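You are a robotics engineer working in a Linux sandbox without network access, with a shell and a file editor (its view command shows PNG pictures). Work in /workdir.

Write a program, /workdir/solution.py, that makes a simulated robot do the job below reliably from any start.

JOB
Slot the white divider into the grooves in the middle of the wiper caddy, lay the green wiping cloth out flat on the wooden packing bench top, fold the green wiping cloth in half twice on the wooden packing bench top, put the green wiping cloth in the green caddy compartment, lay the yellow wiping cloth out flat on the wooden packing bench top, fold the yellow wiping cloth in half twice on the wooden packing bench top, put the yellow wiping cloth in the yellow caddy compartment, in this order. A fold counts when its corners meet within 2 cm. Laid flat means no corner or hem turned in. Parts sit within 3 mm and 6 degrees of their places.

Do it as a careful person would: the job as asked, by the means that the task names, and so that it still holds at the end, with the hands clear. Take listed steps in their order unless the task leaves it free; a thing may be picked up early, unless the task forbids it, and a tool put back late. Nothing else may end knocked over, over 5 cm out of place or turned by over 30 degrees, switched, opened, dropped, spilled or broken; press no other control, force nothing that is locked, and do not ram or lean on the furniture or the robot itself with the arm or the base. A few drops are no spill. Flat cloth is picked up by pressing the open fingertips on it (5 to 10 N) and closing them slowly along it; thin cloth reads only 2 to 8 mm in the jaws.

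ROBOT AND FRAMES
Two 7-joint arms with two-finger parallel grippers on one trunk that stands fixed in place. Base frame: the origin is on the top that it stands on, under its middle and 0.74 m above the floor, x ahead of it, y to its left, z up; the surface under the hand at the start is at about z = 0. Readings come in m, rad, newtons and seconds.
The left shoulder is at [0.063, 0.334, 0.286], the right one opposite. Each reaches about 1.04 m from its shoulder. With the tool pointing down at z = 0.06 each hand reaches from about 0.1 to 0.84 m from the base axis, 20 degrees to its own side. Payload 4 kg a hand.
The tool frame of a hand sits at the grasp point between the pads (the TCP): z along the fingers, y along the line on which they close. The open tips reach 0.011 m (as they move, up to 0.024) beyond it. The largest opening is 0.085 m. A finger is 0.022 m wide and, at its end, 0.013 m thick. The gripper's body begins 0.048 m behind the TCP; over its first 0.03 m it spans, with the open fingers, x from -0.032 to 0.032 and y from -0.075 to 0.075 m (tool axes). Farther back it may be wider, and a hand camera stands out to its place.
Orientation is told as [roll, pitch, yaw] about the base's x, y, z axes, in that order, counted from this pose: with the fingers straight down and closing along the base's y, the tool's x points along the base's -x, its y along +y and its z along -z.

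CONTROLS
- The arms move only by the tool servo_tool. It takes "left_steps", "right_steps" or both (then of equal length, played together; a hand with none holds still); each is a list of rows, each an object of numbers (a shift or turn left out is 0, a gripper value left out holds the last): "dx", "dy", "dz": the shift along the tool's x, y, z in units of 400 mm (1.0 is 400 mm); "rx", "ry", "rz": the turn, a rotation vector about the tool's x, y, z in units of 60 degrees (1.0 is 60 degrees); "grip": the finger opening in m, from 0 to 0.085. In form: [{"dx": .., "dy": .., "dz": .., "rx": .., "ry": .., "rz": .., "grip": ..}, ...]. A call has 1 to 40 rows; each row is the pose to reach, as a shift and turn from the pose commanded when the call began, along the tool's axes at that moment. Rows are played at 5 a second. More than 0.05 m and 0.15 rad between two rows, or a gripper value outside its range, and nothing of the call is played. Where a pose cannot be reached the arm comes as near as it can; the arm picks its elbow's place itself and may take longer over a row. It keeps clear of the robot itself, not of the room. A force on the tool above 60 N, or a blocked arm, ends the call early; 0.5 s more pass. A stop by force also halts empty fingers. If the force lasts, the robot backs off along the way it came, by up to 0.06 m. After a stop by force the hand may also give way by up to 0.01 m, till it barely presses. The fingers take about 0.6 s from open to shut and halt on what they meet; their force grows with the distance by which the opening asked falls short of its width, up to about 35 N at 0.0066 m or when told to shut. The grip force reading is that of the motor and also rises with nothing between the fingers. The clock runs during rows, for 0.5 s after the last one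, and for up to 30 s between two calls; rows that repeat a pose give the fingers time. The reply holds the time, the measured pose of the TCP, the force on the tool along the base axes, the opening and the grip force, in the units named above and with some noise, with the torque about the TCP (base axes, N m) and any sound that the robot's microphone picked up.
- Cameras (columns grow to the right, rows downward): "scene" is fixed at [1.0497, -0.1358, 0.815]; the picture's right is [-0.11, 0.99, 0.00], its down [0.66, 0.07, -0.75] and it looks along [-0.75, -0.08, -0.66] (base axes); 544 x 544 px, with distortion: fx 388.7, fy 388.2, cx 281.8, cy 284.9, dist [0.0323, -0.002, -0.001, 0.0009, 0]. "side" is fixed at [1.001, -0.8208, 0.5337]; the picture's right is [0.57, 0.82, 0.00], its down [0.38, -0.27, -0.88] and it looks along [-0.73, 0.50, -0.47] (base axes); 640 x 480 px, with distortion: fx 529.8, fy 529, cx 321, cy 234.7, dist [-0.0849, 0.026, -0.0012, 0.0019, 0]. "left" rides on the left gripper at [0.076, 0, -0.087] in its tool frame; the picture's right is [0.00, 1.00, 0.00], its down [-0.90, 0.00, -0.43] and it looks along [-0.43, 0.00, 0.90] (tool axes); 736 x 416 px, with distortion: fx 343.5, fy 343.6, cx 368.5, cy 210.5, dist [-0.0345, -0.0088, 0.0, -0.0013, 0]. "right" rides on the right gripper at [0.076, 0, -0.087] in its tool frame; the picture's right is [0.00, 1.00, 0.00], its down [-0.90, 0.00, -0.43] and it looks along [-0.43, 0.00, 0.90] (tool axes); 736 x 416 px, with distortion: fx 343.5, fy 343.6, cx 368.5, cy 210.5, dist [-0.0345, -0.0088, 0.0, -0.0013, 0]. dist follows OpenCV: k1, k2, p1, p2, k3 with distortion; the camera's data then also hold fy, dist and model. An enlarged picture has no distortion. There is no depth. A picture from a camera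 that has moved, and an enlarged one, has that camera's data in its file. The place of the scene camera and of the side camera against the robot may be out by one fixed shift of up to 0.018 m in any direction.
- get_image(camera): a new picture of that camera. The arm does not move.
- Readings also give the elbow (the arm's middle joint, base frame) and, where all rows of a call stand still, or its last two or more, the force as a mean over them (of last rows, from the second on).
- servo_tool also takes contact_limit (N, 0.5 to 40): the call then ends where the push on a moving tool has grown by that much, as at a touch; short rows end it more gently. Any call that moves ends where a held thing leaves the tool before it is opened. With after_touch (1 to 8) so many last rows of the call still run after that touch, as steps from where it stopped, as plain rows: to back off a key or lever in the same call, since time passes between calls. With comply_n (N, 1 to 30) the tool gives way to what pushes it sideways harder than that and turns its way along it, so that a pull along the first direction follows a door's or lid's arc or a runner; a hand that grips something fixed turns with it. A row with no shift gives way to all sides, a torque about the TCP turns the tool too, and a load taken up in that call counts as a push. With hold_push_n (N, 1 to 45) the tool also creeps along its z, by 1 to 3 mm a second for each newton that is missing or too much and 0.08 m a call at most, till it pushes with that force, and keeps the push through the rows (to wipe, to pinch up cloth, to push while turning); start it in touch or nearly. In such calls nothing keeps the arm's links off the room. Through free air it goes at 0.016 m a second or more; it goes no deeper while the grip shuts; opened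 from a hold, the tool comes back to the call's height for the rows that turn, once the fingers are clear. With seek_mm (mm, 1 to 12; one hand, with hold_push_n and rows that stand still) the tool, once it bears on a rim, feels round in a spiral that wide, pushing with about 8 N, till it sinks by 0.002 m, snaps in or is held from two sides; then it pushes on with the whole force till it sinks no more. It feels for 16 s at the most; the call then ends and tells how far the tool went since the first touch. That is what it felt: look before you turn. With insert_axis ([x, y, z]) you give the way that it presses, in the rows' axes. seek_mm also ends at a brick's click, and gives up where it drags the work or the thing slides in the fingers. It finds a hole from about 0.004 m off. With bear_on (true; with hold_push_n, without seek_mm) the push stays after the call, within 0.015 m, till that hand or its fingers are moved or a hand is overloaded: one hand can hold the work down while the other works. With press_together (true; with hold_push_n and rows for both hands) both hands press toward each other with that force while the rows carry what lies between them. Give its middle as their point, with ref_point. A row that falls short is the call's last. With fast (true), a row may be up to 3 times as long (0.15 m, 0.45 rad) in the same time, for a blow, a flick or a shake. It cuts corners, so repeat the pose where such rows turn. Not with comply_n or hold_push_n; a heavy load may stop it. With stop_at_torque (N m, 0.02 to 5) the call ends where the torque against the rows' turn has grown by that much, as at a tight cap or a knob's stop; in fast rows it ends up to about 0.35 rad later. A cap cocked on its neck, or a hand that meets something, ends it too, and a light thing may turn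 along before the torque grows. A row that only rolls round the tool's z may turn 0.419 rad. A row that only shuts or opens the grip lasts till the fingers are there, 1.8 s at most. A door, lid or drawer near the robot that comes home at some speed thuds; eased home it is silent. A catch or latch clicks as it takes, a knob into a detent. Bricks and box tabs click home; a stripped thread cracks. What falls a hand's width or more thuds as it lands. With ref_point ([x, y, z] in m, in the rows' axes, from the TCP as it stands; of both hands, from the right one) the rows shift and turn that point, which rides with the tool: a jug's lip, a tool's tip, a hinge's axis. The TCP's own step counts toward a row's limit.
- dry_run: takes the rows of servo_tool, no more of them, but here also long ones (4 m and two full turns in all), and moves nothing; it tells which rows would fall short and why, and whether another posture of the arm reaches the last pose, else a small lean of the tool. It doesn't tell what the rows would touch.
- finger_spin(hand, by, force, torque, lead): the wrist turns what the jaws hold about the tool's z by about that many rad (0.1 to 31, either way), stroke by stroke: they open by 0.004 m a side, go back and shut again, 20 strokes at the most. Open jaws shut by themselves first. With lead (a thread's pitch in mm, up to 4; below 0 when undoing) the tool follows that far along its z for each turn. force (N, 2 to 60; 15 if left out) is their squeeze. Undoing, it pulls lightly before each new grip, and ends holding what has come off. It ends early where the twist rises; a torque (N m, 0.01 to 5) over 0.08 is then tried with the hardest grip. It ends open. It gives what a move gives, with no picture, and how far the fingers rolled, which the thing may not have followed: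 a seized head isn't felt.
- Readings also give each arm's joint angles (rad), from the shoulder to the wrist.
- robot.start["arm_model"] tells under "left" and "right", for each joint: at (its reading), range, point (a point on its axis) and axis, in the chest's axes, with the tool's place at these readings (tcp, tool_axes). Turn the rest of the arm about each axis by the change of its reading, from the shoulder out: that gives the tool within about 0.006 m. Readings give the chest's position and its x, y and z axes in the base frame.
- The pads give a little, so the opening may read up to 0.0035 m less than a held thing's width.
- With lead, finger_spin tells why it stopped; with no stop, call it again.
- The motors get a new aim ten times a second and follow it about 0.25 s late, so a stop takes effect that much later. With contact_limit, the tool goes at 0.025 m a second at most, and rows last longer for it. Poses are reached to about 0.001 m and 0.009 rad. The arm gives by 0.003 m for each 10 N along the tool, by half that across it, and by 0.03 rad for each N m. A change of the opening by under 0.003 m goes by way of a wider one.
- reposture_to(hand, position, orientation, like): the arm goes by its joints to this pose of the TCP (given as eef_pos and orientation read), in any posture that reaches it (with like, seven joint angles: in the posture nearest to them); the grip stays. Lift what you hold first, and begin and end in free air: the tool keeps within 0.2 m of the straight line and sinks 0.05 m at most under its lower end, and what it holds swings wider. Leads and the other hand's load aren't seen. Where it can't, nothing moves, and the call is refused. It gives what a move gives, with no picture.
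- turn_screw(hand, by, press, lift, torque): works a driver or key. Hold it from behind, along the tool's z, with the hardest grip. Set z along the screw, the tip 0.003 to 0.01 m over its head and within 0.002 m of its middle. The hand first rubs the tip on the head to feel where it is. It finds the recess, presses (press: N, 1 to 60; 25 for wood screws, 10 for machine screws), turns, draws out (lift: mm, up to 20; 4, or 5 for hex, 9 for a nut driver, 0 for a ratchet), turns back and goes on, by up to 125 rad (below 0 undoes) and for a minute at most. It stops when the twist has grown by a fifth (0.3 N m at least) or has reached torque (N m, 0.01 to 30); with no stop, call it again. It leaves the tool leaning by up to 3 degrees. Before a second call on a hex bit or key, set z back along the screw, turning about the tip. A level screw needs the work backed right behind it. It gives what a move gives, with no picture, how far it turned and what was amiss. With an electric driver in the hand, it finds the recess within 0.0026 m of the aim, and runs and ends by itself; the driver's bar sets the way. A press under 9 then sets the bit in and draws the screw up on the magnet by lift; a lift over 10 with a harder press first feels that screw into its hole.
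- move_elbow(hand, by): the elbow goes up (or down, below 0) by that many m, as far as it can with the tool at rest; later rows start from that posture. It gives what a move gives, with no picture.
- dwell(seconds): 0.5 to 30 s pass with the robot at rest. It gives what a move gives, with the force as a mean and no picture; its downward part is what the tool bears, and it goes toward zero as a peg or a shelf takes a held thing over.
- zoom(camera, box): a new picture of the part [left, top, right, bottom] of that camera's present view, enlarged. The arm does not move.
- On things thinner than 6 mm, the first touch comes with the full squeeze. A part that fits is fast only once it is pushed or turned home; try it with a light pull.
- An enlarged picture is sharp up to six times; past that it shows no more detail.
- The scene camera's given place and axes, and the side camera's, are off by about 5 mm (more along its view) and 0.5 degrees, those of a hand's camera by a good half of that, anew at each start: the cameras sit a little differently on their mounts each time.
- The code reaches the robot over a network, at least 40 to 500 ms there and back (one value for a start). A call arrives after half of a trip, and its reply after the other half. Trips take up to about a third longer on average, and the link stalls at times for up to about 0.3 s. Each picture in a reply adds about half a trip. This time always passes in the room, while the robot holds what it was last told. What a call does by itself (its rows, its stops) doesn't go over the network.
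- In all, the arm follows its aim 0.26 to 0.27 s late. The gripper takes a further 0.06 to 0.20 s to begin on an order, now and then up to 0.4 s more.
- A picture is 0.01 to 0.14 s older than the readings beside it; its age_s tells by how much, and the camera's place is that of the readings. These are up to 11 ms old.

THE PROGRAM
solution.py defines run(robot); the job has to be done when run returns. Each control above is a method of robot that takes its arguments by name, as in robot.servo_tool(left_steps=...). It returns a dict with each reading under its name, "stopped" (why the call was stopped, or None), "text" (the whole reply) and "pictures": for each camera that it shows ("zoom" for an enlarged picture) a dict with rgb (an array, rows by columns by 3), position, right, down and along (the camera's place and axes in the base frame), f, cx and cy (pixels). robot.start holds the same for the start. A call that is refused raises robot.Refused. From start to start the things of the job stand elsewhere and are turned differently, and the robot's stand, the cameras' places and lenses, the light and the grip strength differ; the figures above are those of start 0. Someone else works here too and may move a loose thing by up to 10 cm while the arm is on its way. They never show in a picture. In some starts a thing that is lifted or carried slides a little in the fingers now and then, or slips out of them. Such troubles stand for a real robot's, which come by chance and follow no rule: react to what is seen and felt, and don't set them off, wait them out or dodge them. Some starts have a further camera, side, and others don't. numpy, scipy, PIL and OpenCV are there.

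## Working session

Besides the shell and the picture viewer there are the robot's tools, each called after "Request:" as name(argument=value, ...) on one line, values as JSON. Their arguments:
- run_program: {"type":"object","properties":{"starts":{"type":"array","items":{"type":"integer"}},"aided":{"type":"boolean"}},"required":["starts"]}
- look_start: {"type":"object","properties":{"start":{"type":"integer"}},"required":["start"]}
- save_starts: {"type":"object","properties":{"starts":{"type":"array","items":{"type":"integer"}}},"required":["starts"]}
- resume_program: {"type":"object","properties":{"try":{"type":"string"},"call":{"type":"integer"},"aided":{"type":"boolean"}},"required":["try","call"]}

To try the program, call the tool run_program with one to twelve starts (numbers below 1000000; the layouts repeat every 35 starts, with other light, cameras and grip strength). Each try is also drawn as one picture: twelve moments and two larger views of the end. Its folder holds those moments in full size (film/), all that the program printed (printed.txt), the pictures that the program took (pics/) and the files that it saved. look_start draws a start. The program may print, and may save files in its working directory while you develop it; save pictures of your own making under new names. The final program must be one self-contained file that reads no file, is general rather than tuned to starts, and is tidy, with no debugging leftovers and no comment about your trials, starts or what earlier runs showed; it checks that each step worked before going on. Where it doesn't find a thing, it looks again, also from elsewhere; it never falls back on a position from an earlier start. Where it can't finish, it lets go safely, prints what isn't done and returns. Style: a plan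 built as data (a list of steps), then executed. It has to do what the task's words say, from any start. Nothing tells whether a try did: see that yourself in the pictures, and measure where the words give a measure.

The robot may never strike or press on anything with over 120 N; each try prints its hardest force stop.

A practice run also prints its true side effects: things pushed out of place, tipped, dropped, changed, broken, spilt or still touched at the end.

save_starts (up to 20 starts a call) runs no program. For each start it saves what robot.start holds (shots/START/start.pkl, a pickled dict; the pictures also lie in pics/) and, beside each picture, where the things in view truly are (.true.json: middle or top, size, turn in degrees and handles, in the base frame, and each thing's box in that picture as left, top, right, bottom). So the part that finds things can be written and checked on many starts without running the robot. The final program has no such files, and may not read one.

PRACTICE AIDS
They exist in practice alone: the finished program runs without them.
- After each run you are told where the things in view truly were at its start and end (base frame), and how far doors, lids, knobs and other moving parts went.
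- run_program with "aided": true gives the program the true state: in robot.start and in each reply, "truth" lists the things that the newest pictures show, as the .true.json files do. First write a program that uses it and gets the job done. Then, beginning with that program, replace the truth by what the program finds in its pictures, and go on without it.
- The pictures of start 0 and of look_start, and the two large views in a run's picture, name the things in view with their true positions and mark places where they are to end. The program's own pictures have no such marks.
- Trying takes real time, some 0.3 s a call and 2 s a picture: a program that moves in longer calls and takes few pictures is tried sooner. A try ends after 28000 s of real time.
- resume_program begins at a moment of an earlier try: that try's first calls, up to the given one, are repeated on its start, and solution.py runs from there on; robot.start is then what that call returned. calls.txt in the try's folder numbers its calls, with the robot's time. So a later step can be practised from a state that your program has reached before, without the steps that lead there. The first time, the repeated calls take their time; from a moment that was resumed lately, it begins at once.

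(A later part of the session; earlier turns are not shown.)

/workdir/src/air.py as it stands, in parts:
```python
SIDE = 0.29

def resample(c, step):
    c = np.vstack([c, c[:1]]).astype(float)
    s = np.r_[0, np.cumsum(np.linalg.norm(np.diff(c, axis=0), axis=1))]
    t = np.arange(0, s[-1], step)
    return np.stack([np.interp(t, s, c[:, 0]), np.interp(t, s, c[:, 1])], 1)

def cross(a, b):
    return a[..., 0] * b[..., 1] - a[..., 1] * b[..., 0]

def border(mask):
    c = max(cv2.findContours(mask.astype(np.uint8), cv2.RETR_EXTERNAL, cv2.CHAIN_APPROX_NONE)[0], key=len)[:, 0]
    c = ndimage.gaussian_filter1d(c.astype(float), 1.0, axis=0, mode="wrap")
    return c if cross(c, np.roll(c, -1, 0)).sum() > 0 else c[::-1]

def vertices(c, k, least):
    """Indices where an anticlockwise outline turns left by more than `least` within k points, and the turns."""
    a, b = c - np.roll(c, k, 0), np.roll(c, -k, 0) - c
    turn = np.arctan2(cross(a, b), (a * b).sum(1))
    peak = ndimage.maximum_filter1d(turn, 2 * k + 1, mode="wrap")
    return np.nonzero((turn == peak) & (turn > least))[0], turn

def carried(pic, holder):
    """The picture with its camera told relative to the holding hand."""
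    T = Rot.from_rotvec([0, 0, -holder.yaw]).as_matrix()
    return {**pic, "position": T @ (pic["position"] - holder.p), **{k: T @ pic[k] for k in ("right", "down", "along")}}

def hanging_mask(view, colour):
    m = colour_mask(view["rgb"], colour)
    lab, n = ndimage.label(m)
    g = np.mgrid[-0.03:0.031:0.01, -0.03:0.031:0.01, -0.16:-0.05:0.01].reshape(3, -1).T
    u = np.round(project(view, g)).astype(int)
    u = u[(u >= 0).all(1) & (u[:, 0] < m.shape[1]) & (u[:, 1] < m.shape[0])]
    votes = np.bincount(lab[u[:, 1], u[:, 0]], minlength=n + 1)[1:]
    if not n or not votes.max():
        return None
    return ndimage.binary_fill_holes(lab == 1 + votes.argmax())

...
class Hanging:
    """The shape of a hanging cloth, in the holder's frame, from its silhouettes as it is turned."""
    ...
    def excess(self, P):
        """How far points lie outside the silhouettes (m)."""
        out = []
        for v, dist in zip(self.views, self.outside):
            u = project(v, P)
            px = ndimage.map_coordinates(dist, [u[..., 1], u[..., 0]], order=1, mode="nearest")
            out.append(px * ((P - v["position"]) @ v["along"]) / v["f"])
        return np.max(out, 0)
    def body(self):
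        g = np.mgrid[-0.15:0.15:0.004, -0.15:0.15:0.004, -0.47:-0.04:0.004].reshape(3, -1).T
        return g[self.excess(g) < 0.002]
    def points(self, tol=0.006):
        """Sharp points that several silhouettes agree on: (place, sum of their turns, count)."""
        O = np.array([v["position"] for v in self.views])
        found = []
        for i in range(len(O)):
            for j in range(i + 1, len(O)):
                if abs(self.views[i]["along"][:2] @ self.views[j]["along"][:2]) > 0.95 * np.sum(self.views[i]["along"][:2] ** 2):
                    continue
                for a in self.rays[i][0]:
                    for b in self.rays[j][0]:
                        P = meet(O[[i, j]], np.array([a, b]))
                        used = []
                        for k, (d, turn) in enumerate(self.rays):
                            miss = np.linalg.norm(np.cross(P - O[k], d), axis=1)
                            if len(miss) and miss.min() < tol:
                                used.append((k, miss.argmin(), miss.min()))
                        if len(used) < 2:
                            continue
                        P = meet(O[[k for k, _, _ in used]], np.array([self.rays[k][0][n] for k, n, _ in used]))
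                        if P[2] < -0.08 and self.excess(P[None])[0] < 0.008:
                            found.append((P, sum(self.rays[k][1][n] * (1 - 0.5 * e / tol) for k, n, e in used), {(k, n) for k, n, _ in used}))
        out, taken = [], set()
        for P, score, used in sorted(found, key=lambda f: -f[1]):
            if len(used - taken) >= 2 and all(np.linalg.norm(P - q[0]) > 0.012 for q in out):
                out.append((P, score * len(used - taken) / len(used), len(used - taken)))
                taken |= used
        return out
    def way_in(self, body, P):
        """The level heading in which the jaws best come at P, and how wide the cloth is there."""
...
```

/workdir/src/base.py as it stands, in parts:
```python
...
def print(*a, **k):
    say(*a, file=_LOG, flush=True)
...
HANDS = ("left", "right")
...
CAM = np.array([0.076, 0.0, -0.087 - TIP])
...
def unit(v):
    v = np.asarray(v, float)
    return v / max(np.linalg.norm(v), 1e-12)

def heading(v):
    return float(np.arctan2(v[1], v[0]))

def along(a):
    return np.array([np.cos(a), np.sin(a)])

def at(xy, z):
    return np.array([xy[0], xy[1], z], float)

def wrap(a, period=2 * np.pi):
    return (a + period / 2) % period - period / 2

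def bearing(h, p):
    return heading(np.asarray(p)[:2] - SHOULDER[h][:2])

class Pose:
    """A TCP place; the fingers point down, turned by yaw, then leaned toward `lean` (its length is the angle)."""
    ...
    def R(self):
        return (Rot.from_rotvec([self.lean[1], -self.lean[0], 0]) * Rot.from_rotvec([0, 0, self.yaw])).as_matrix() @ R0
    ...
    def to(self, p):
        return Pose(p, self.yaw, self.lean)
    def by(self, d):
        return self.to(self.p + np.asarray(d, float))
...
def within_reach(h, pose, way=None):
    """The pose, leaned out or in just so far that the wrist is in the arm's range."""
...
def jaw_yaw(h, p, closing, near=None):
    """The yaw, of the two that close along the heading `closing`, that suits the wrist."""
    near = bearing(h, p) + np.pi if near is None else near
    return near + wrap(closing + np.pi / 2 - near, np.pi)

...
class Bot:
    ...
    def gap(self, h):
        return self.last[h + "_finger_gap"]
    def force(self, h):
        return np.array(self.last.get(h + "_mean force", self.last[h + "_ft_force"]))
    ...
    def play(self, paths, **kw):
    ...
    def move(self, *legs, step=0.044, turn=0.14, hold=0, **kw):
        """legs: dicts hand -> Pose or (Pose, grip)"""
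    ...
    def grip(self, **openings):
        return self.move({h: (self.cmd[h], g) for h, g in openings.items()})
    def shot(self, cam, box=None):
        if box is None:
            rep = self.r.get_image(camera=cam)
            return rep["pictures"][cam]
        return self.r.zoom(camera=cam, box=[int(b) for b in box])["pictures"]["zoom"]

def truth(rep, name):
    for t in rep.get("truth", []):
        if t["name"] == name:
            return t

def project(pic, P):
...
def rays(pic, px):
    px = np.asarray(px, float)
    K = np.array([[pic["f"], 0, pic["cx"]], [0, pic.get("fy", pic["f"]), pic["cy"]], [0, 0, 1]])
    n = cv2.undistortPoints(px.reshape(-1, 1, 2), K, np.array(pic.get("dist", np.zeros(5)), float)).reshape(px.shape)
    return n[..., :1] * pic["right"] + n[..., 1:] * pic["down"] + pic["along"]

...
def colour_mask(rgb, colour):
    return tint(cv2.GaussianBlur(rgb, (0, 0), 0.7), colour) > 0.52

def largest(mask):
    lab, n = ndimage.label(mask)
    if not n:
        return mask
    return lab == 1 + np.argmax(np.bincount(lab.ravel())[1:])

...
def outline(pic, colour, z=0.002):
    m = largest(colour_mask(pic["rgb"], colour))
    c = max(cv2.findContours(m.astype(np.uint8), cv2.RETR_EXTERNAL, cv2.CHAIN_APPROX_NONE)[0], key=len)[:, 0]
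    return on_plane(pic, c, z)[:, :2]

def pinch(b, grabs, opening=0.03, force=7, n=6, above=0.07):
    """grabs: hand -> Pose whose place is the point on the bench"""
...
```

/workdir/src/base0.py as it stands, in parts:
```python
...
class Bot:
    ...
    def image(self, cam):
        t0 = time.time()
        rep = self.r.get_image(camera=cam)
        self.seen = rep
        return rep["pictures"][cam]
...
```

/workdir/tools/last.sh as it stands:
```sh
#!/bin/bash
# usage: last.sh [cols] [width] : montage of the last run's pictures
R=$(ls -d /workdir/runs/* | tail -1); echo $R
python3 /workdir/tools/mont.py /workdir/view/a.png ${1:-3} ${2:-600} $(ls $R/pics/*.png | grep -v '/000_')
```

View /workdir/view/a.png

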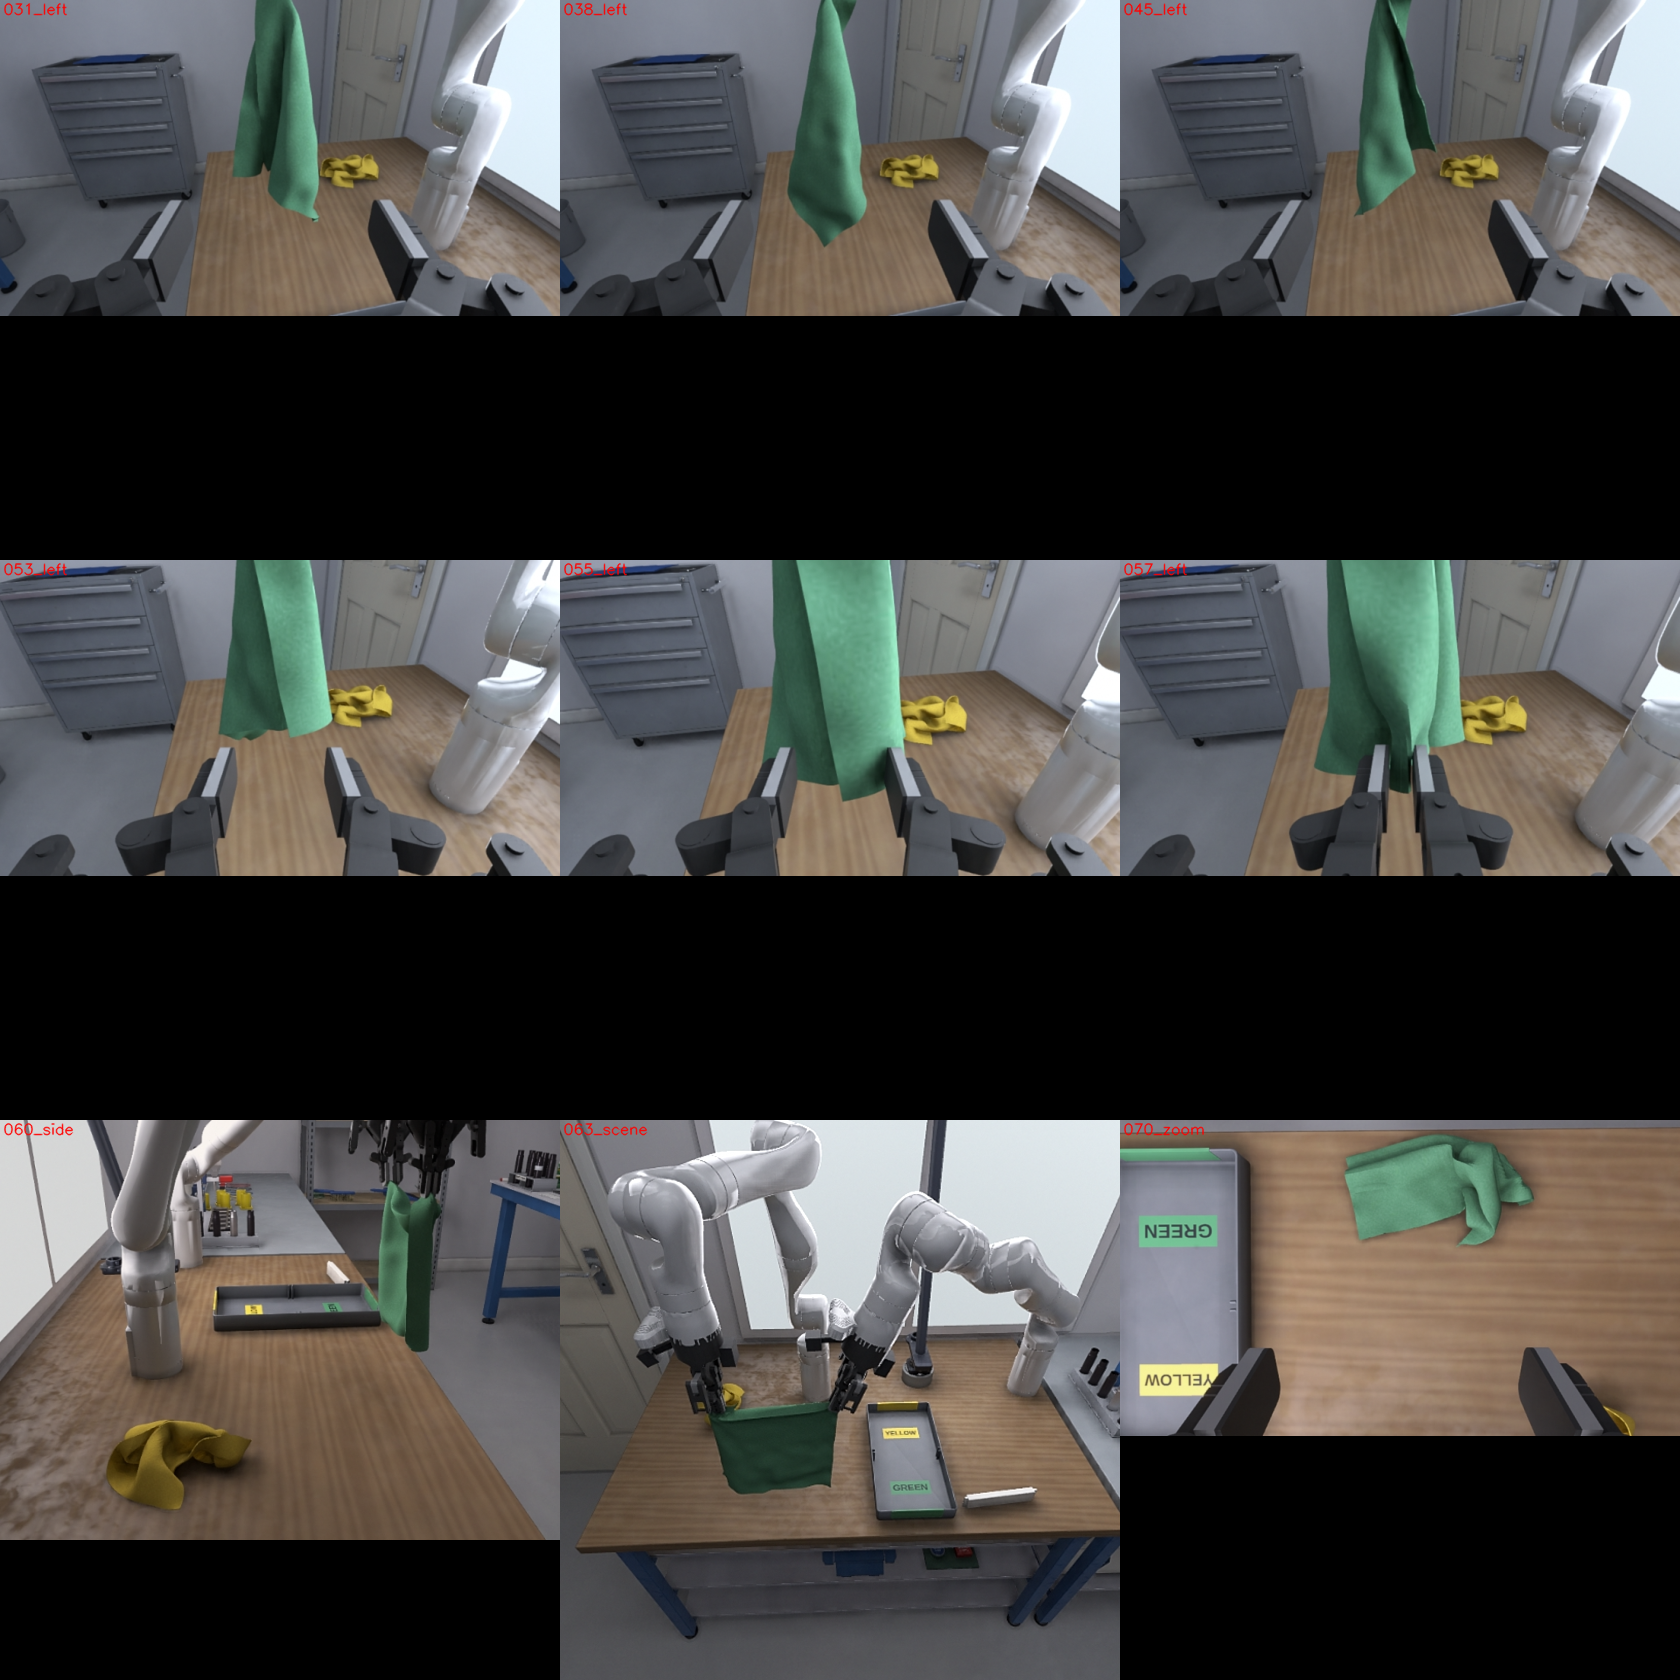

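```bash
cd /workdir && cat > tools/mont.py <<'EOF'
import sys,cv2,numpy as np
def mont(files,out,cols,w=None,labels=None):
    ims=[cv2.imread(f) if isinstance(f,str) else f for f in files]
    w=w or ims[0].shape[1]
    h=int(np.median([i.shape[0]*w/i.shape[1] for i in ims]))
    def fit(i):
        s=min(w/i.shape[1],h/i.shape[0])
        return cv2.resize(i,(int(i.shape[1]*s),int(i.shape[0]*s)),interpolation=cv2.INTER_AREA if s<1 else cv2.INTER_CUBIC)
    ims=[fit(i) for i in ims]
    rows=(len(ims)+cols-1)//cols
    M=np.zeros((rows*h,cols*w,3),np.uint8)
    for k,i in enumerate(ims):
        r,c=divmod(k,cols); M[r*h:r*h+i.shape[0],c*w:c*w+i.shape[1]]=i
        lab=labels[k] if labels else (files[k].split('/')[-1][:-4] if isinstance(files[k],str) else str(k))
        cv2.putText(M,lab,(c*w+3,r*h+14),cv2.FONT_HERSHEY_SIMPLEX,0.5,(0,0,255),1,cv2.LINE_AA)
    cv2.imwrite(out,M)
if __name__=='__main__':
    mont(sys.argv[4:],sys.argv[1],int(sys.argv[2]),int(sys.argv[3]))
EOF
cat > src/exp8.py <<'EOF'
def run(robot):
    b = Bot(robot)
    def close(n=5):
        p = b.cmd["left"]; g = b.gap("left")
        b.play({"left": [(p, x) for x in np.linspace(g, 0, n + 1)[1:]] + [(p, 0)]})
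        print("gap", b.gap("left"), b.last["left_finger_force"], b.force("left"), b.last["time_s"])
    close(6)
    b.shot("left", [268, 200, 468, 400])
    for k in range(3):
        b.grip(left=b.gap("left") + 0.006)
        close(2)
    b.shot("left", [268, 200, 468, 400])
    p = b.cmd["left"]
    b.move({"left": (p, 0.02)}, {"left": p.by(0.012 * p.R[:, 2] + [0, 0, 0.005])})
    close(3)
    b.shot("left", [268, 200, 468, 400])
    for k in range(2):
        b.grip(left=b.gap("left") + 0.006)
        close(2)
    b.shot("left", [268, 200, 468, 400])
EOF
cat src/base.py src/air.py src/exp8.py > solution.py
```

```text
(no output)
```

Request:
resume_program(try="008_start1", call=44, aided=true)

```text
start 1: the program ran to its end; ended at 83 s after 17 calls; force stops 0; side effects: wc green is still touched; picture: runs/011_start1/film.png
truly, at the start (base frame, m): white divider middle [0.487, 0.121, 0.018], turned 96.0 degrees; green wiping cloth middle [0.454, -0.647, 0.015]; wooden packing bench top top [0.17, -0.225, 0.0], turned -90.0 degrees; green caddy compartment top [0.44, -0.085, 0.004], turned 90.0 degrees; yellow wiping cloth middle [0.125, -0.607, 0.021]; yellow caddy compartment top [0.25, -0.085, 0.004], turned 90.0 degrees; wiper caddy middle [0.345, -0.085, 0.02], turned 90.0 degrees
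truly, at the end (base frame, m): white divider middle [0.487, 0.121, 0.018], turned 96.0 degrees; green wiping cloth middle [0.377, -0.323, 0.3]; wooden packing bench top top [0.17, -0.225, 0.0], turned -90.0 degrees; green caddy compartment top [0.44, -0.085, 0.004], turned 90.0 degrees; yellow wiping cloth middle [0.125, -0.607, 0.021]; yellow caddy compartment top [0.25, -0.085, 0.004], turned 90.0 degrees; wiper caddy middle [0.345, -0.085, 0.02], turned 90.0 degrees
```

```bash
cd /workdir && cat runs/011_start1/log.txt; tools/last.sh 2 600
```

```text
gap 0.0 29.6 [0.14 0.01 0.  ] 65.1
gap 0.0 30.4 [ 0.09  0.19 -0.24] 68.0
gap 0.0001 29.8 [ 0.13 -0.26 -0.11] 70.9
gap 0.0 29.3 [ 0.01 -0.01  0.04] 73.7
gap 0.0 29.9 [-0.03  0.01 -0.02] 77.0
gap 0.0001 30.3 [-0.13 -0.1   0.07] 80.1
gap 0.0 29.6 [-0.16  0.09 -0.19] 83.0
/workdir/runs/011_start1
```

View /workdir/view/a.png

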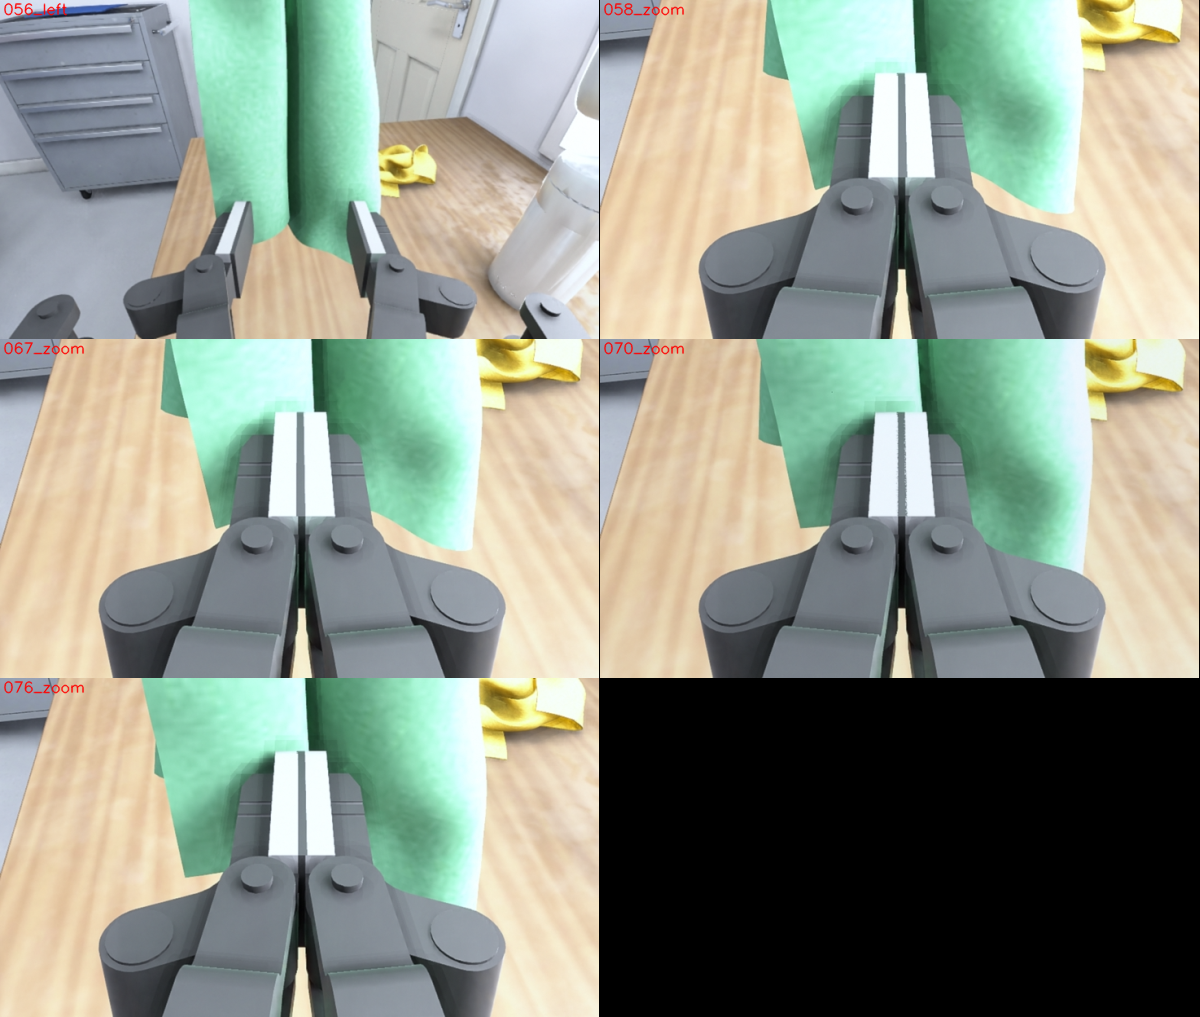

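```bash
cd /workdir && for r in 009 010; do echo == $r; cat runs/${r}_start1/log.txt; ls runs/${r}_start1/pics | grep png; done; ls runs/011_start1 runs/011_start1/film; python3 tools/mont.py view/a.png 3 450 $(ls runs/009_start1/pics/*.png | head -3) $(ls runs/010_start1/pics/*.png | head -3)
```

```text
== 009
[ 1.429  0.867  0.482  1.677 -1.07   0.574  1.307] [-0.564  0.532  0.187  2.417 -0.45   0.215 -0.401]
{'name': 'green wiping cloth', 'centre': [0.41, -0.549, 0.013], 'corners': [[0.526, -0.586, 0.001], [0.5, -0.499, 0.012], [0.239, -0.484, 0.021], [0.288, -0.552, 0.009]], 'top_z': 0.035}
064_scene.png
066_scene.png
071_zoom.png
== 010
0.0
[ 1.435  0.873  0.485  1.665 -1.066  0.578  1.297] [-0.546  0.527  0.188  2.426 -0.45   0.215 -0.419] 0.0
{'name': 'green wiping cloth', 'centre': [0.411, -0.542, 0.013], 'corners': [[0.526, -0.526, 0.012], [0.245, -0.48, 0.013], [0.245, -0.48, 0.013], [0.456, -0.625, 0.026]], 'top_z': 0.04}
065_scene.png
067_zoom.png
070_scene.png
075_zoom.png
runs/011_start1:
calls.txt
film
film.png
log.txt
pics
printed.txt
solution.py

runs/011_start1/film:
00_38s.png
01_44s.png
02_44s.png
03_51s.png
04_61s.png
05_61s.png
06_67s.png
07_67s.png
08_72s.png
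09_79s.png
10_79s.png
11_83s.png
```

View /workdir/view/a.png

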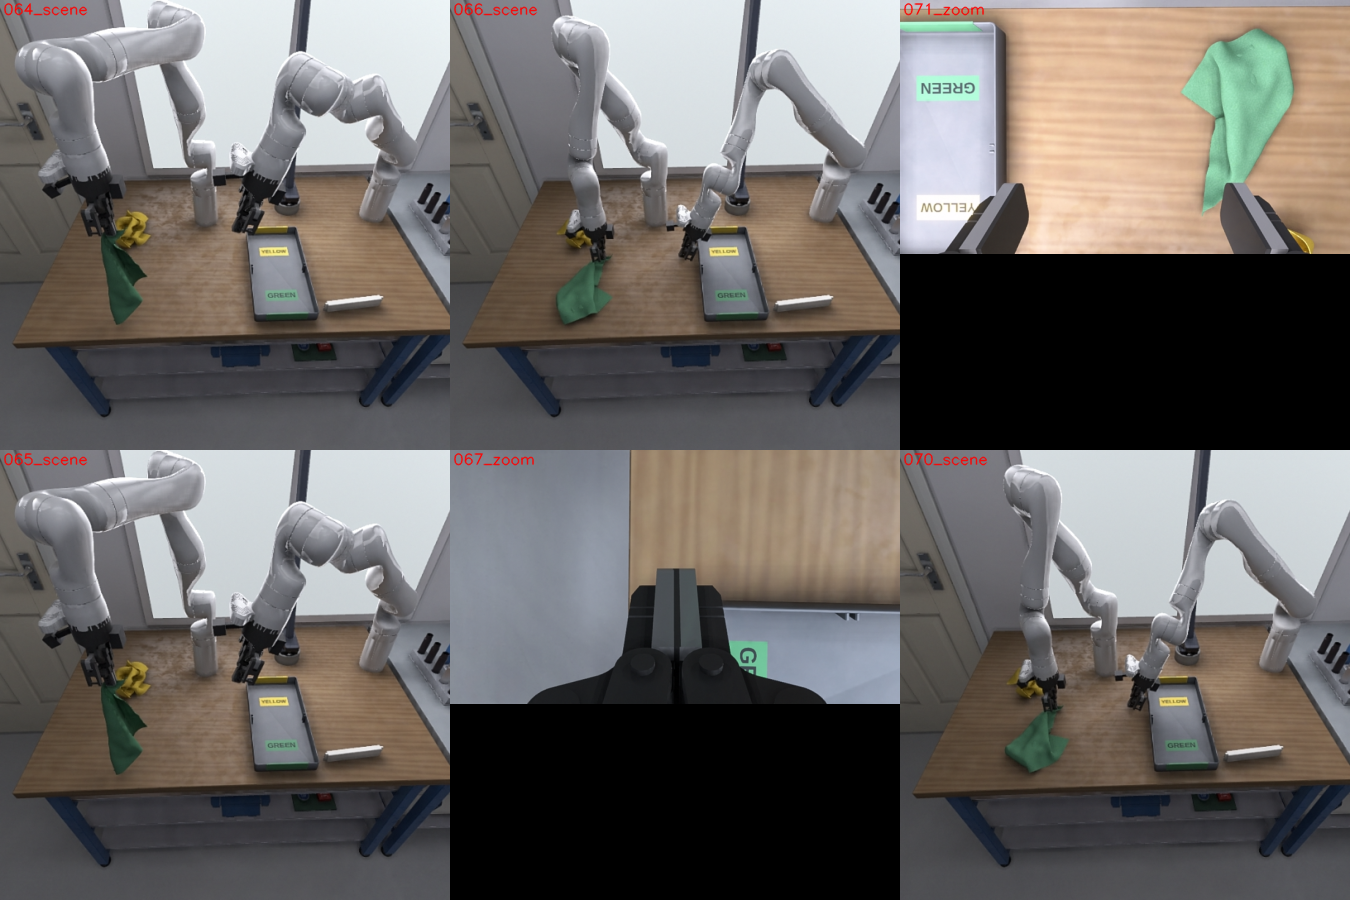

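```bash
cd /workdir
python3 - <<'EOF'
import re
s=open('src/air.py').read()
s=s.replace("SIDE = 0.29","SIDE = 0.25")
s=s.replace("-0.16:-0.05:0.01","-0.14:-0.04:0.01").replace("-0.47:-0.04:0.004","-0.42:-0.03:0.004").replace("P[2] < -0.08","P[2] < -0.06")
s=s.replace("        return np.max(out, 0)\n","        return np.sort(out, 0)[-2 if len(out) > 5 else -1]\n")
open('src/air.py','w').write(s)
EOF
cat > src/table.py <<'EOF'

def top_view(pic, centre, z=0.002, half=0.3, step=0.001):
    """The picture as a map of the level plane at height z: colours, which cells are in view, and the first cell's place."""
    k = np.arange(-half, half, step)
    X, Y = np.meshgrid(centre[0] + k, centre[1] + k)
    u = project(pic, np.stack([X, Y, np.full_like(X, z)], -1)).astype(np.float32)
    rows, cols = pic["rgb"].shape[:2]
    seen = (u[..., 0] > 1) & (u[..., 0] < cols - 2) & (u[..., 1] > 1) & (u[..., 1] < rows - 2)
    return cv2.remap(pic["rgb"], u[..., 0], u[..., 1], cv2.INTER_LINEAR), seen, np.array(centre[:2]) - half

def fit_line(pts):
    c = pts.mean(0)
    u = np.linalg.svd(pts - c, full_matrices=False)[2][0]
    u = u if u @ (pts[-1] - pts[0]) > 0 else -u
    return c, u, float(np.sqrt(np.mean(cross(pts - c, u) ** 2)))

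def crossing(a, u, b, v):
    return a + u * cross(b - a, v) / (cross(u, v) + 1e-12)

class Corner:
    def __init__(self, tip, back, ahead, flaw, index):
        self.tip, self.back, self.ahead, self.flaw, self.index = tip, back, ahead, flaw, index
        self.inward = unit(back + ahead)

class Lying:
    """A cloth on the bench, seen from above."""
    def __init__(self, pic, colour, centre, z=0.002):
        self.rgb, seen, self.origin = top_view(pic, centre, z)
        self.mask = ndimage.binary_fill_holes(largest(ndimage.binary_opening(colour_mask(self.rgb, colour) & seen, iterations=1)))
        self.area = self.mask.sum() * 1e-6
        if self.area < 0.004:
            return
        edge = ~seen
        edge[[0, -1]] = edge[:, [0, -1]] = True
        self.whole = not (ndimage.binary_dilation(self.mask, iterations=3) & edge).any()
        self.centre = self.origin + 0.001 * np.array(ndimage.center_of_mass(self.mask))[::-1]
        self.outline = resample(self.origin + 0.001 * border(self.mask), 0.001)
        self.shade = cv2.GaussianBlur(np.log(self.rgb[..., 1].astype(np.float32) + 4), (0, 0), 1.5)
        self.corners = sorted((self.corner(i) for i in vertices(self.outline, 8, 0.6)[0]), key=lambda c: c.flaw)
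    def run(self, i, a, b):
        return self.outline[(i + np.arange(a, b, np.sign(b - a))) % len(self.outline)]
    def sample(self, image, P):
        u = (np.asarray(P) - self.origin) * 1000
        return ndimage.map_coordinates(image.astype(np.float32), [u[..., 1], u[..., 0]], order=1, mode="nearest")
    def corner(self, i):
        (a, u, ea), (b, v, eb) = fit_line(self.run(i, -4, -40)), fit_line(self.run(i, 4, 40))
        tip = crossing(a, u, b, v)
        blunt = np.linalg.norm(tip - self.outline[i])
        tip = tip if blunt < 0.008 else self.outline[i]
        s, t = np.mgrid[0.005:0.045:0.002, 0.005:0.045:0.002]
        rough = self.sample(self.shade, tip + s[..., None] * u + t[..., None] * v).std()
        flaw = abs(np.degrees(np.arccos(u @ v)) - 90) / 12 + (ea + eb) / 0.0015 + min(blunt, 0.02) / 0.005 + rough / 0.05
        return Corner(tip, u, v, flaw, i)
    def hems(self):
        """Pairs of good corners with one whole hem between them, best first."""
        found = []
        for a in self.corners:
            for b in self.corners:
                n = (b.index - a.index) % len(self.outline)
                span = np.linalg.norm(b.tip - a.tip)
                if a is not b and 0.8 * SIDE < span < 1.08 * SIDE and n * 0.001 < 1.25 * SIDE:
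                    u = unit(b.tip - a.tip)
                    skew = np.arccos(np.clip(a.ahead @ u, -1, 1)) + np.arccos(np.clip(-b.back @ u, -1, 1))
                    found.append((max(a.flaw, b.flaw) + skew / 0.4 + abs(span - SIDE) / 0.02, a, b))
        return sorted(found, key=lambda f: f[0])

def draw(view, name, marks=()):
    im = np.ascontiguousarray(view.rgb[..., ::-1])
    P = lambda p: tuple(int(round(x)) for x in (np.asarray(p)[:2] - view.origin) * 1000)
    for m in marks:
        cv2.circle(im, P(m), 3, (255, 0, 255), -1)
    for c in view.corners:
        cv2.circle(im, P(c.tip), 2, (0, 0, 255), -1)
    im = np.ascontiguousarray(im.transpose(1, 0, 2)[::-1, ::-1])
    for c in view.corners:
        x, y = P(c.tip - 0.012 * c.inward)
        cv2.putText(im, f"{c.flaw:.1f}", (600 - y - 10, 600 - x + 4), 0, 0.45, (255, 0, 0), 1, cv2.LINE_AA)
    x, y = P(view.centre)
    y, x = np.clip(600 - y, 210, 390), np.clip(600 - x, 210, 390)
    cv2.imwrite(name, im[x - 210:x + 210, y - 210:y + 210])
EOF
cat > src/exp9.py <<'EOF'
class Job:
    def __init__(self, robot):
        self.b = Bot(robot)
        C = truth(robot.start, "wiper caddy")
        self.wall = C["centre"][1] - 0.093
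        self.spot = np.array([0.375, self.wall - 0.19])
        self.where = {c: np.array(truth(robot.start, c + " wiping cloth")["centre"][:2]) for c in ("green", "yellow")}
        self.n = 0
    def t(self):
        return round(self.b.last["time_s"])
    def parked(self):
        return Pose([0.42, max(self.wall + 0.25, 0.1), 0.3], np.pi * 0.8)
    def look(self, colour, tag=""):
        b = self.b
        for _ in range(3):
            c = self.where[colour]
            a = bearing("right", c)
            pose = Pose(at(c, 0.5), a + np.pi, along(a) * 0.24)
            pose = within_reach("right", pose.by(-pose.R @ CAM))
            b.move({"left": (self.parked(), 0.085), "right": (pose, 0.085)})
            view = Lying(b.shot("right", [118, 0, 618, 283]), colour, c)
            self.where[colour] = view.centre
            if view.whole:
                break
        self.n += 1
        draw(view, f"v{self.n:02d}_{tag}.png")
        print(f"[{self.t()}] look {self.n} area {view.area / SIDE ** 2:.3f} at", view.centre, "flaws", [round(c.flaw, 1) for c in view.corners[:5]], "hems", [(round(s, 1), round(np.linalg.norm(p.tip - q.tip), 3)) for s, p, q in view.hems()])
        return view
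    def hang(self, colour, view, tail):
        b = self.b
        c = min(view.corners, key=lambda c: c.flaw + (0 if tail is None else np.linalg.norm(c.tip - tail) / 0.015))
        t = c.tip + 0.035 * c.inward
        pinch(b, {"right": within_reach("right", Pose(at(t, 0), jaw_yaw("right", t, heading(c.inward) + np.pi / 2)))}, 0.035, above=0.09, n=4)
        if b.gap("right") < 0.0007:
            b.move({"right": b.cmd["right"].by([0, 0, 0.1])})
            return None
        H = np.array([0.40, self.wall - 0.13, 0.456])
        a0 = bearing("right", H) + np.pi
        way = np.radians(-100)
        eye = Pose(at(H[:2] - 0.236 * along(way), 0.32), way + np.pi, along(way) * np.radians(88))
        b.move({"right": within_reach("right", b.cmd["right"].by([0, 0, 0.25]))}, {"right": Pose(H, a0 - 1.9), "left": Pose(eye.p + [0, 0.08, 0], way + np.pi, along(way) * 0.5)}, {"left": eye})
        self.where[colour] = H[:2]
        if b.gap("right") < 0.0007:
            print("slipped")
            return None
        for attempt in range(3):
            views = []
            for k in range(8) if attempt % 2 == 0 else range(7, -1, -1):
                b.move({"right": Pose(H, a0 - 1.9 + k * 0.52), "left": (eye, 0.085)}, hold=2)
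                views.append(carried(b.shot("left"), b.pose("right")))
                if k == 1 and attempt == 0:
                    m = hanging_mask(views[-1], colour)
                    d = rays(views[-1], border(m))
                    o = views[-1]["position"]
                    s = -(o[:2] @ d[:, :2].T) / (d[:, :2] ** 2).sum(1)
                    drop = -(o[2] + s * d[:, 2]).min()
                    print(f"[{self.t()}] drop {drop:.3f}")
                    if drop < 1.08 * SIDE:
                        return self.trail(colour, H, drop)
            import pickle; pickle.dump(views, open(f"views{self.n}_{attempt}.pkl", "wb"))
            shape = Hanging(views, colour)
            body = shape.body()
            pts = shape.points()
            print("lowest", body[:, 2].min().round(3), [(round(np.linalg.norm(P), 3), round(s, 1), n) for P, s, n in pts])
            pts = [(P, s, shape.way_in(body, P)) for P, s, n in pts if 0.6 * SIDE < np.linalg.norm(P) < -body[:, 2].min() - 0.04]
            if not pts:
                break
            P, s, (cost, a, width) = min(pts, key=lambda p: abs(np.linalg.norm(p[0]) - 0.86 * SIDE) / 0.02 - min(p[1], 5) + p[2][0] / 2)
            yaw = a0 + wrap(way - a - a0)
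            yaw = a0 + np.clip(yaw - a0, -2.8, 2.8)
            W = H + Rot.from_rotvec([0, 0, yaw]).apply(P)
            grab = Pose(W + [0, 0, 0.008] + at(along(way), 0) * 0.028, way + np.pi, along(way) * np.radians(80))
            b.move({"right": Pose(H, yaw), "left": (grab.by(-0.08 * grab.R[:, 2]), 0.045)}, hold=3)
            b.move({"left": grab}, step=0.02)
            b.shot("left")
            b.play({"left": [(grab, x) for x in (0.03, 0.02, 0.01, 0, 0)]})
            dist = np.linalg.norm(P)
            print(f"[{self.t()}] grab dist {dist:.3f} score {s:.1f} cost {cost:.1f} width {width:.3f} gap", b.gap("left"))
            if b.gap("left") > 0.0006:
                yc = self.spot[1]
                L = Pose([0.47, yc + dist / 2 - 0.025, 0.31], np.pi / 2, [0.2, -0.55])
                R = Pose([0.47, yc - dist / 2 + 0.025, 0.31], yaw + wrap(np.pi / 2 - yaw, np.pi))
                R.yaw += np.pi * (R.yaw < a0 - 2.4) - np.pi * (R.yaw > a0 + 2.0)
                b.move({"left": L, "right": R}, step=0.03)
                self.lay(colour, -1)
                return None
            b.move({"left": (grab, 0.045)}, {"left": grab.by(-0.08 * grab.R[:, 2])})
        return self.trail(colour, H, -body[:, 2].min())
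    def trail(self, colour, H, drop):
        b = self.b
        R = b.cmd["right"]
        R = Pose(R.p, np.pi + np.clip(R.yaw - np.pi, -1.6, 1))
        b.move({"right": R.to(at(H, drop + 0.01)), "left": self.parked()}, {"right": R.to(at(H[:2] - [0, drop + 0.03], 0.03)), "step": 0.03})
        b.move({"right": (b.cmd["right"], 0.05)}, {"right": b.cmd["right"].by([0, -0.02, 0.1])})
        self.where[colour] = H[:2] - [0, drop / 2 + 0.03]
        return H[:2] - [0, 0.03]
    def lay(self, colour, way):
        b = self.b
        L, R = b.cmd["left"], b.cmd["right"]
        b.move({"left": L.by([0, 0.06, 0]), "right": R.by([0, -0.06, 0])}, contact_limit=2.5)
        L, R = b.cmd["left"].by([0, -0.006, 0]), b.cmd["right"].by([0, 0.006, 0])
        print(f"[{self.t()}] taut {L.p[1] - R.p[1]:.3f}", bool(b.last["stopped"]), b.gap("left"), b.gap("right"))
        b.shot("scene")
        end = self.spot[0] + way * (SIDE / 2 - 0.02)
        def both(x, z):
            return {"left": within_reach("left", L.to([x, L.p[1], z])), "right": within_reach("right", R.to([x, R.p[1], z]))}
        b.move(both(end - way * 0.28, 0.25), {**both(end - way * 0.06, 0.03), "step": 0.025}, {**both(end, 0.008), "step": 0.02})
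        print(b.q("left"), b.q("right"))
        b.grip(left=0.035, right=0.035)
        b.move(both(end + way * 0.02, 0.03), both(end + way * 0.02, 0.15))
        self.where[colour] = self.spot
    def relay(self, colour, view, hem):
        b = self.b
        _, p, q = hem
        if (p.tip - q.tip) @ [0.3, 1] < 0:
            p, q = q, p
        turn = wrap(np.pi / 2 - heading(p.tip - q.tip))
        grabs = {}
        for h, c in (("left", p), ("right", q)):
            t = c.tip + 0.035 * c.inward
            grabs[h] = within_reach(h, Pose(at(t, 0), jaw_yaw(h, t, heading(c.inward) + np.pi / 2, bearing(h, t) + np.pi - turn / 2)))
        pinch(b, grabs, 0.03, n=4)
        if min(b.gap(h) for h in HANDS) < 0.0007:
            b.grip(left=0.03, right=0.03)
            b.move({h: b.cmd[h].by([0, 0, 0.1]) for h in HANDS})
            return
        way = -1 if cross(p.tip - q.tip, p.inward + q.inward) < 0 else 1
        span = np.linalg.norm(grabs["left"].p - grabs["right"].p) - 0.03
        mid = (grabs["left"].p + grabs["right"].p) / 2
        def held(mid, a, z):
            return {h: within_reach(h, Pose(at(mid[:2] + s * span / 2 * along(np.pi / 2 - turn + a), z), grabs[h].yaw + a)) for h, s in (("left", 1), ("right", -1))}
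        goal = np.array([self.spot[0] - way * 0.1, self.spot[1]])
        b.move(held(mid, 0, 0.05), *[held(mid[:2] + (goal - mid[:2]) * k / 3, turn * k / 3, 0.2 + 0.03 * k) for k in range(4)], step=0.035)
        self.lay(colour, way)
    def flatten(self, colour):
        tail, again = None, 0
        for attempt in range(6):
            view = self.look(colour)
            hems = view.hems()
            if len(hems) == 4 and hems[-1][0] < 4 and view.area > 0.93 * SIDE ** 2:
                return view
            if hems and hems[0][0] < 7 and again < 3:
                again += 1
                self.relay(colour, view, hems[0])
            else:
                again = 0
                tail = self.hang(colour, view, tail)

def run(robot):
    job = Job(robot)
    job.flatten("green")
EOF
cat src/base.py src/air.py src/table.py src/exp9.py > solution.py; python3 -c "
import ast;ast.parse(open('solution.py').read())"
```

```text
(no output)
```

Request:
run_program(starts=[1,2,3,8], aided=true)

```text
start 1: the program ran to its end; ended at 170 s after 75 calls; force stops 0; side effects: none; picture: runs/012_start1/film.png
truly, at the start (base frame, m): white divider middle [0.487, 0.121, 0.018], turned 96.0 degrees; green wiping cloth middle [0.454, -0.647, 0.015]; wooden packing bench top top [0.17, -0.225, 0.0], turned -90.0 degrees; green caddy compartment top [0.44, -0.085, 0.004], turned 90.0 degrees; yellow wiping cloth middle [0.125, -0.607, 0.021]; yellow caddy compartment top [0.25, -0.085, 0.004], turned 90.0 degrees; wiper caddy middle [0.345, -0.085, 0.02], turned 90.0 degrees
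truly, at the end (base frame, m): white divider middle [0.487, 0.121, 0.018], turned 96.0 degrees; green wiping cloth middle [0.365, -0.393, 0.003]; wooden packing bench top top [0.17, -0.225, 0.0], turned -90.0 degrees; green caddy compartment top [0.44, -0.085, 0.004], turned 90.0 degrees; yellow wiping cloth middle [0.125, -0.607, 0.021]; yellow caddy compartment top [0.25, -0.085, 0.004], turned 90.0 degrees; wiper caddy middle [0.345, -0.085, 0.02], turned 90.0 degrees

start 2: the program ran to its end; ended at 246 s after 100 calls; force stops 0; side effects: none; picture: runs/012_start2/film.png
truly, at the start (base frame, m): white divider middle [0.364, 0.065, 0.018], turned 8.0 degrees; green wiping cloth middle [0.444, -0.721, 0.02]; wooden packing bench top top [0.17, -0.225, 0.0], turned -90.0 degrees; green caddy compartment top [0.44, -0.085, 0.004], turned 90.0 degrees; yellow wiping cloth middle [0.168, -0.684, 0.021]; yellow caddy compartment top [0.25, -0.085, 0.004], turned 90.0 degrees; wiper caddy middle [0.345, -0.085, 0.02], turned 90.0 degrees
truly, at the end (base frame, m): white divider middle [0.364, 0.065, 0.018], turned 8.0 degrees; green wiping cloth middle [0.306, -0.341, 0.005]; wooden packing bench top top [0.17, -0.225, 0.0], turned -90.0 degrees; green caddy compartment top [0.44, -0.085, 0.004], turned 90.0 degrees; yellow wiping cloth middle [0.168, -0.684, 0.021]; yellow caddy compartment top [0.25, -0.085, 0.004], turned 90.0 degrees; wiper caddy middle [0.345, -0.085, 0.02], turned 90.0 degrees; loose chain link middle [0.305, -0.4, -0.193], turned 85.0 degrees; white crossbar middle [0.402, -0.215, -0.199], turned 93.0 degrees; loose chain link middle [0.403, -0.4, -0.193], turned 94.0 degrees; white crossbar middle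 [0.402, -0.163, -0.199], turned 86.0 degrees; guide trough middle [0.298, -0.085, -0.2], turned 90.0 degrees; white crossbar middle [0.402, -0.111, -0.199], turned 90.0 degrees; chain kit board middle [0.31, -0.085, -0.215], turned 90.0 degrees; white crossbar middle [0.402, -0.059, -0.199], turned 93.0 degrees; white crossbar middle [0.402, -0.007, -0.199], turned 86.0 degrees

start 3: the program ran to its end; ended at 171 s after 76 calls; force stops 0; side effects: none; picture: runs/012_start3/film.png
truly, at the start (base frame, m): white divider middle [0.333, 0.166, 0.018], turned -176.0 degrees; green wiping cloth middle [0.449, -0.617, 0.018]; wooden packing bench top top [0.17, -0.225, 0.0], turned -90.0 degrees; green caddy compartment top [0.44, -0.085, 0.004], turned 90.0 degrees; yellow wiping cloth middle [0.128, -0.624, 0.021]; yellow caddy compartment top [0.25, -0.085, 0.004], turned 90.0 degrees; wiper caddy middle [0.345, -0.085, 0.02], turned 90.0 degrees
truly, at the end (base frame, m): white divider middle [0.333, 0.166, 0.018], turned -176.0 degrees; green wiping cloth middle [0.4, -0.457, 0.012]; wooden packing bench top top [0.17, -0.225, 0.0], turned -90.0 degrees; green caddy compartment top [0.44, -0.085, 0.004], turned 90.0 degrees; yellow wiping cloth middle [0.128, -0.624, 0.021]; yellow caddy compartment top [0.25, -0.085, 0.004], turned 90.0 degrees; wiper caddy middle [0.345, -0.085, 0.02], turned 90.0 degrees; loose chain link middle [0.403, -0.4, -0.193], turned 94.0 degrees; loose chain link middle [0.305, -0.4, -0.193], turned 85.0 degrees

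start 8: the program crashed; ended at 18 s after 7 calls; force stops 0; side effects: wc green is still touched; picture: runs/012_start8/film.png
truly, at the start (base frame, m): white divider middle [0.415, 0.525, 0.018], turned 48.0 degrees; green wiping cloth middle [0.404, -0.317, 0.016]; wooden packing bench top top [0.17, 0.175, 0.0], turned -90.0 degrees; green caddy compartment top [0.44, 0.315, 0.004], turned 90.0 degrees; yellow wiping cloth middle [0.132, -0.185, 0.021]; yellow caddy compartment top [0.25, 0.315, 0.004], turned 90.0 degrees; wiper caddy middle [0.345, 0.315, 0.02], turned 90.0 degrees
truly, at the end (base frame, m): white divider middle [0.415, 0.525, 0.018], turned 48.0 degrees; green wiping cloth middle [0.41, 0.051, 0.285]; wooden packing bench top top [0.17, 0.175, 0.0], turned -90.0 degrees; green caddy compartment top [0.44, 0.315, 0.004], turned 90.0 degrees; yellow wiping cloth middle [0.132, -0.185, 0.021]; yellow caddy compartment top [0.25, 0.315, 0.004], turned 90.0 degrees; wiper caddy middle [0.345, 0.315, 0.02], turned 90.0 degrees
Traceback (most recent call last):
  File "solution.py", line 576, in run
    job.flatten("green")
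    ~~~~~~~~~~~^^^^^^^^^
  File "solution.py", line 572, in flatten
    tail = self.hang(colour, view, tail)
  File "solution.py", line 466, in hang
    b.move({"right": within_reach("right", b.cmd["right"].by([0, 0, 0.25]))}, {"right": Pose(H, a0 - 1.9), "left": Pose(eye.p + [0, 0.08, 0], way + np.pi, along(way) * 0.5)}, {"left": eye})
    ~~~~~~^^^^^^^^^^^^^^^^^^^^^^^^^^^^^^^^^^^^^^^^^^^^^^^^^^^^^^^^^^^^^^^^^^^^^^^^^^^^^^^^^^^^^^^^^^^^^^^^^^^^^^^^^^^^^^^^^^^^^^^^^^^^^^^^^^^^^^^^^^^^^^^^^^^^^^^^^^^^^^^^^^^^^^^^^^^^^^^^^^^
  File "solution.py", line 166, in move
    return self.play(paths, **kw)
           ~~~~~~~~~^^^^^^^^^^^^^
  File "solution.py", line 141, in play
    raise RuntimeError("fell short: " + rep["text"][-300:])
RuntimeError: fell short:  at its end (1 is at the shoulder); short by 0.028 m and 0.0 rad)
left joints allow a turn about the tool's z of: [0.873, -5.76]
right joints allow a turn about the tool's z of: [1.222, -5.061]
chest position: [-0.0001, -0.0001, 0.2858]
chest axes: [[1.0, 0.0, 0.0], [0.0, 1.0, 0.0], [0.0, 0.0, 1.0]]
```

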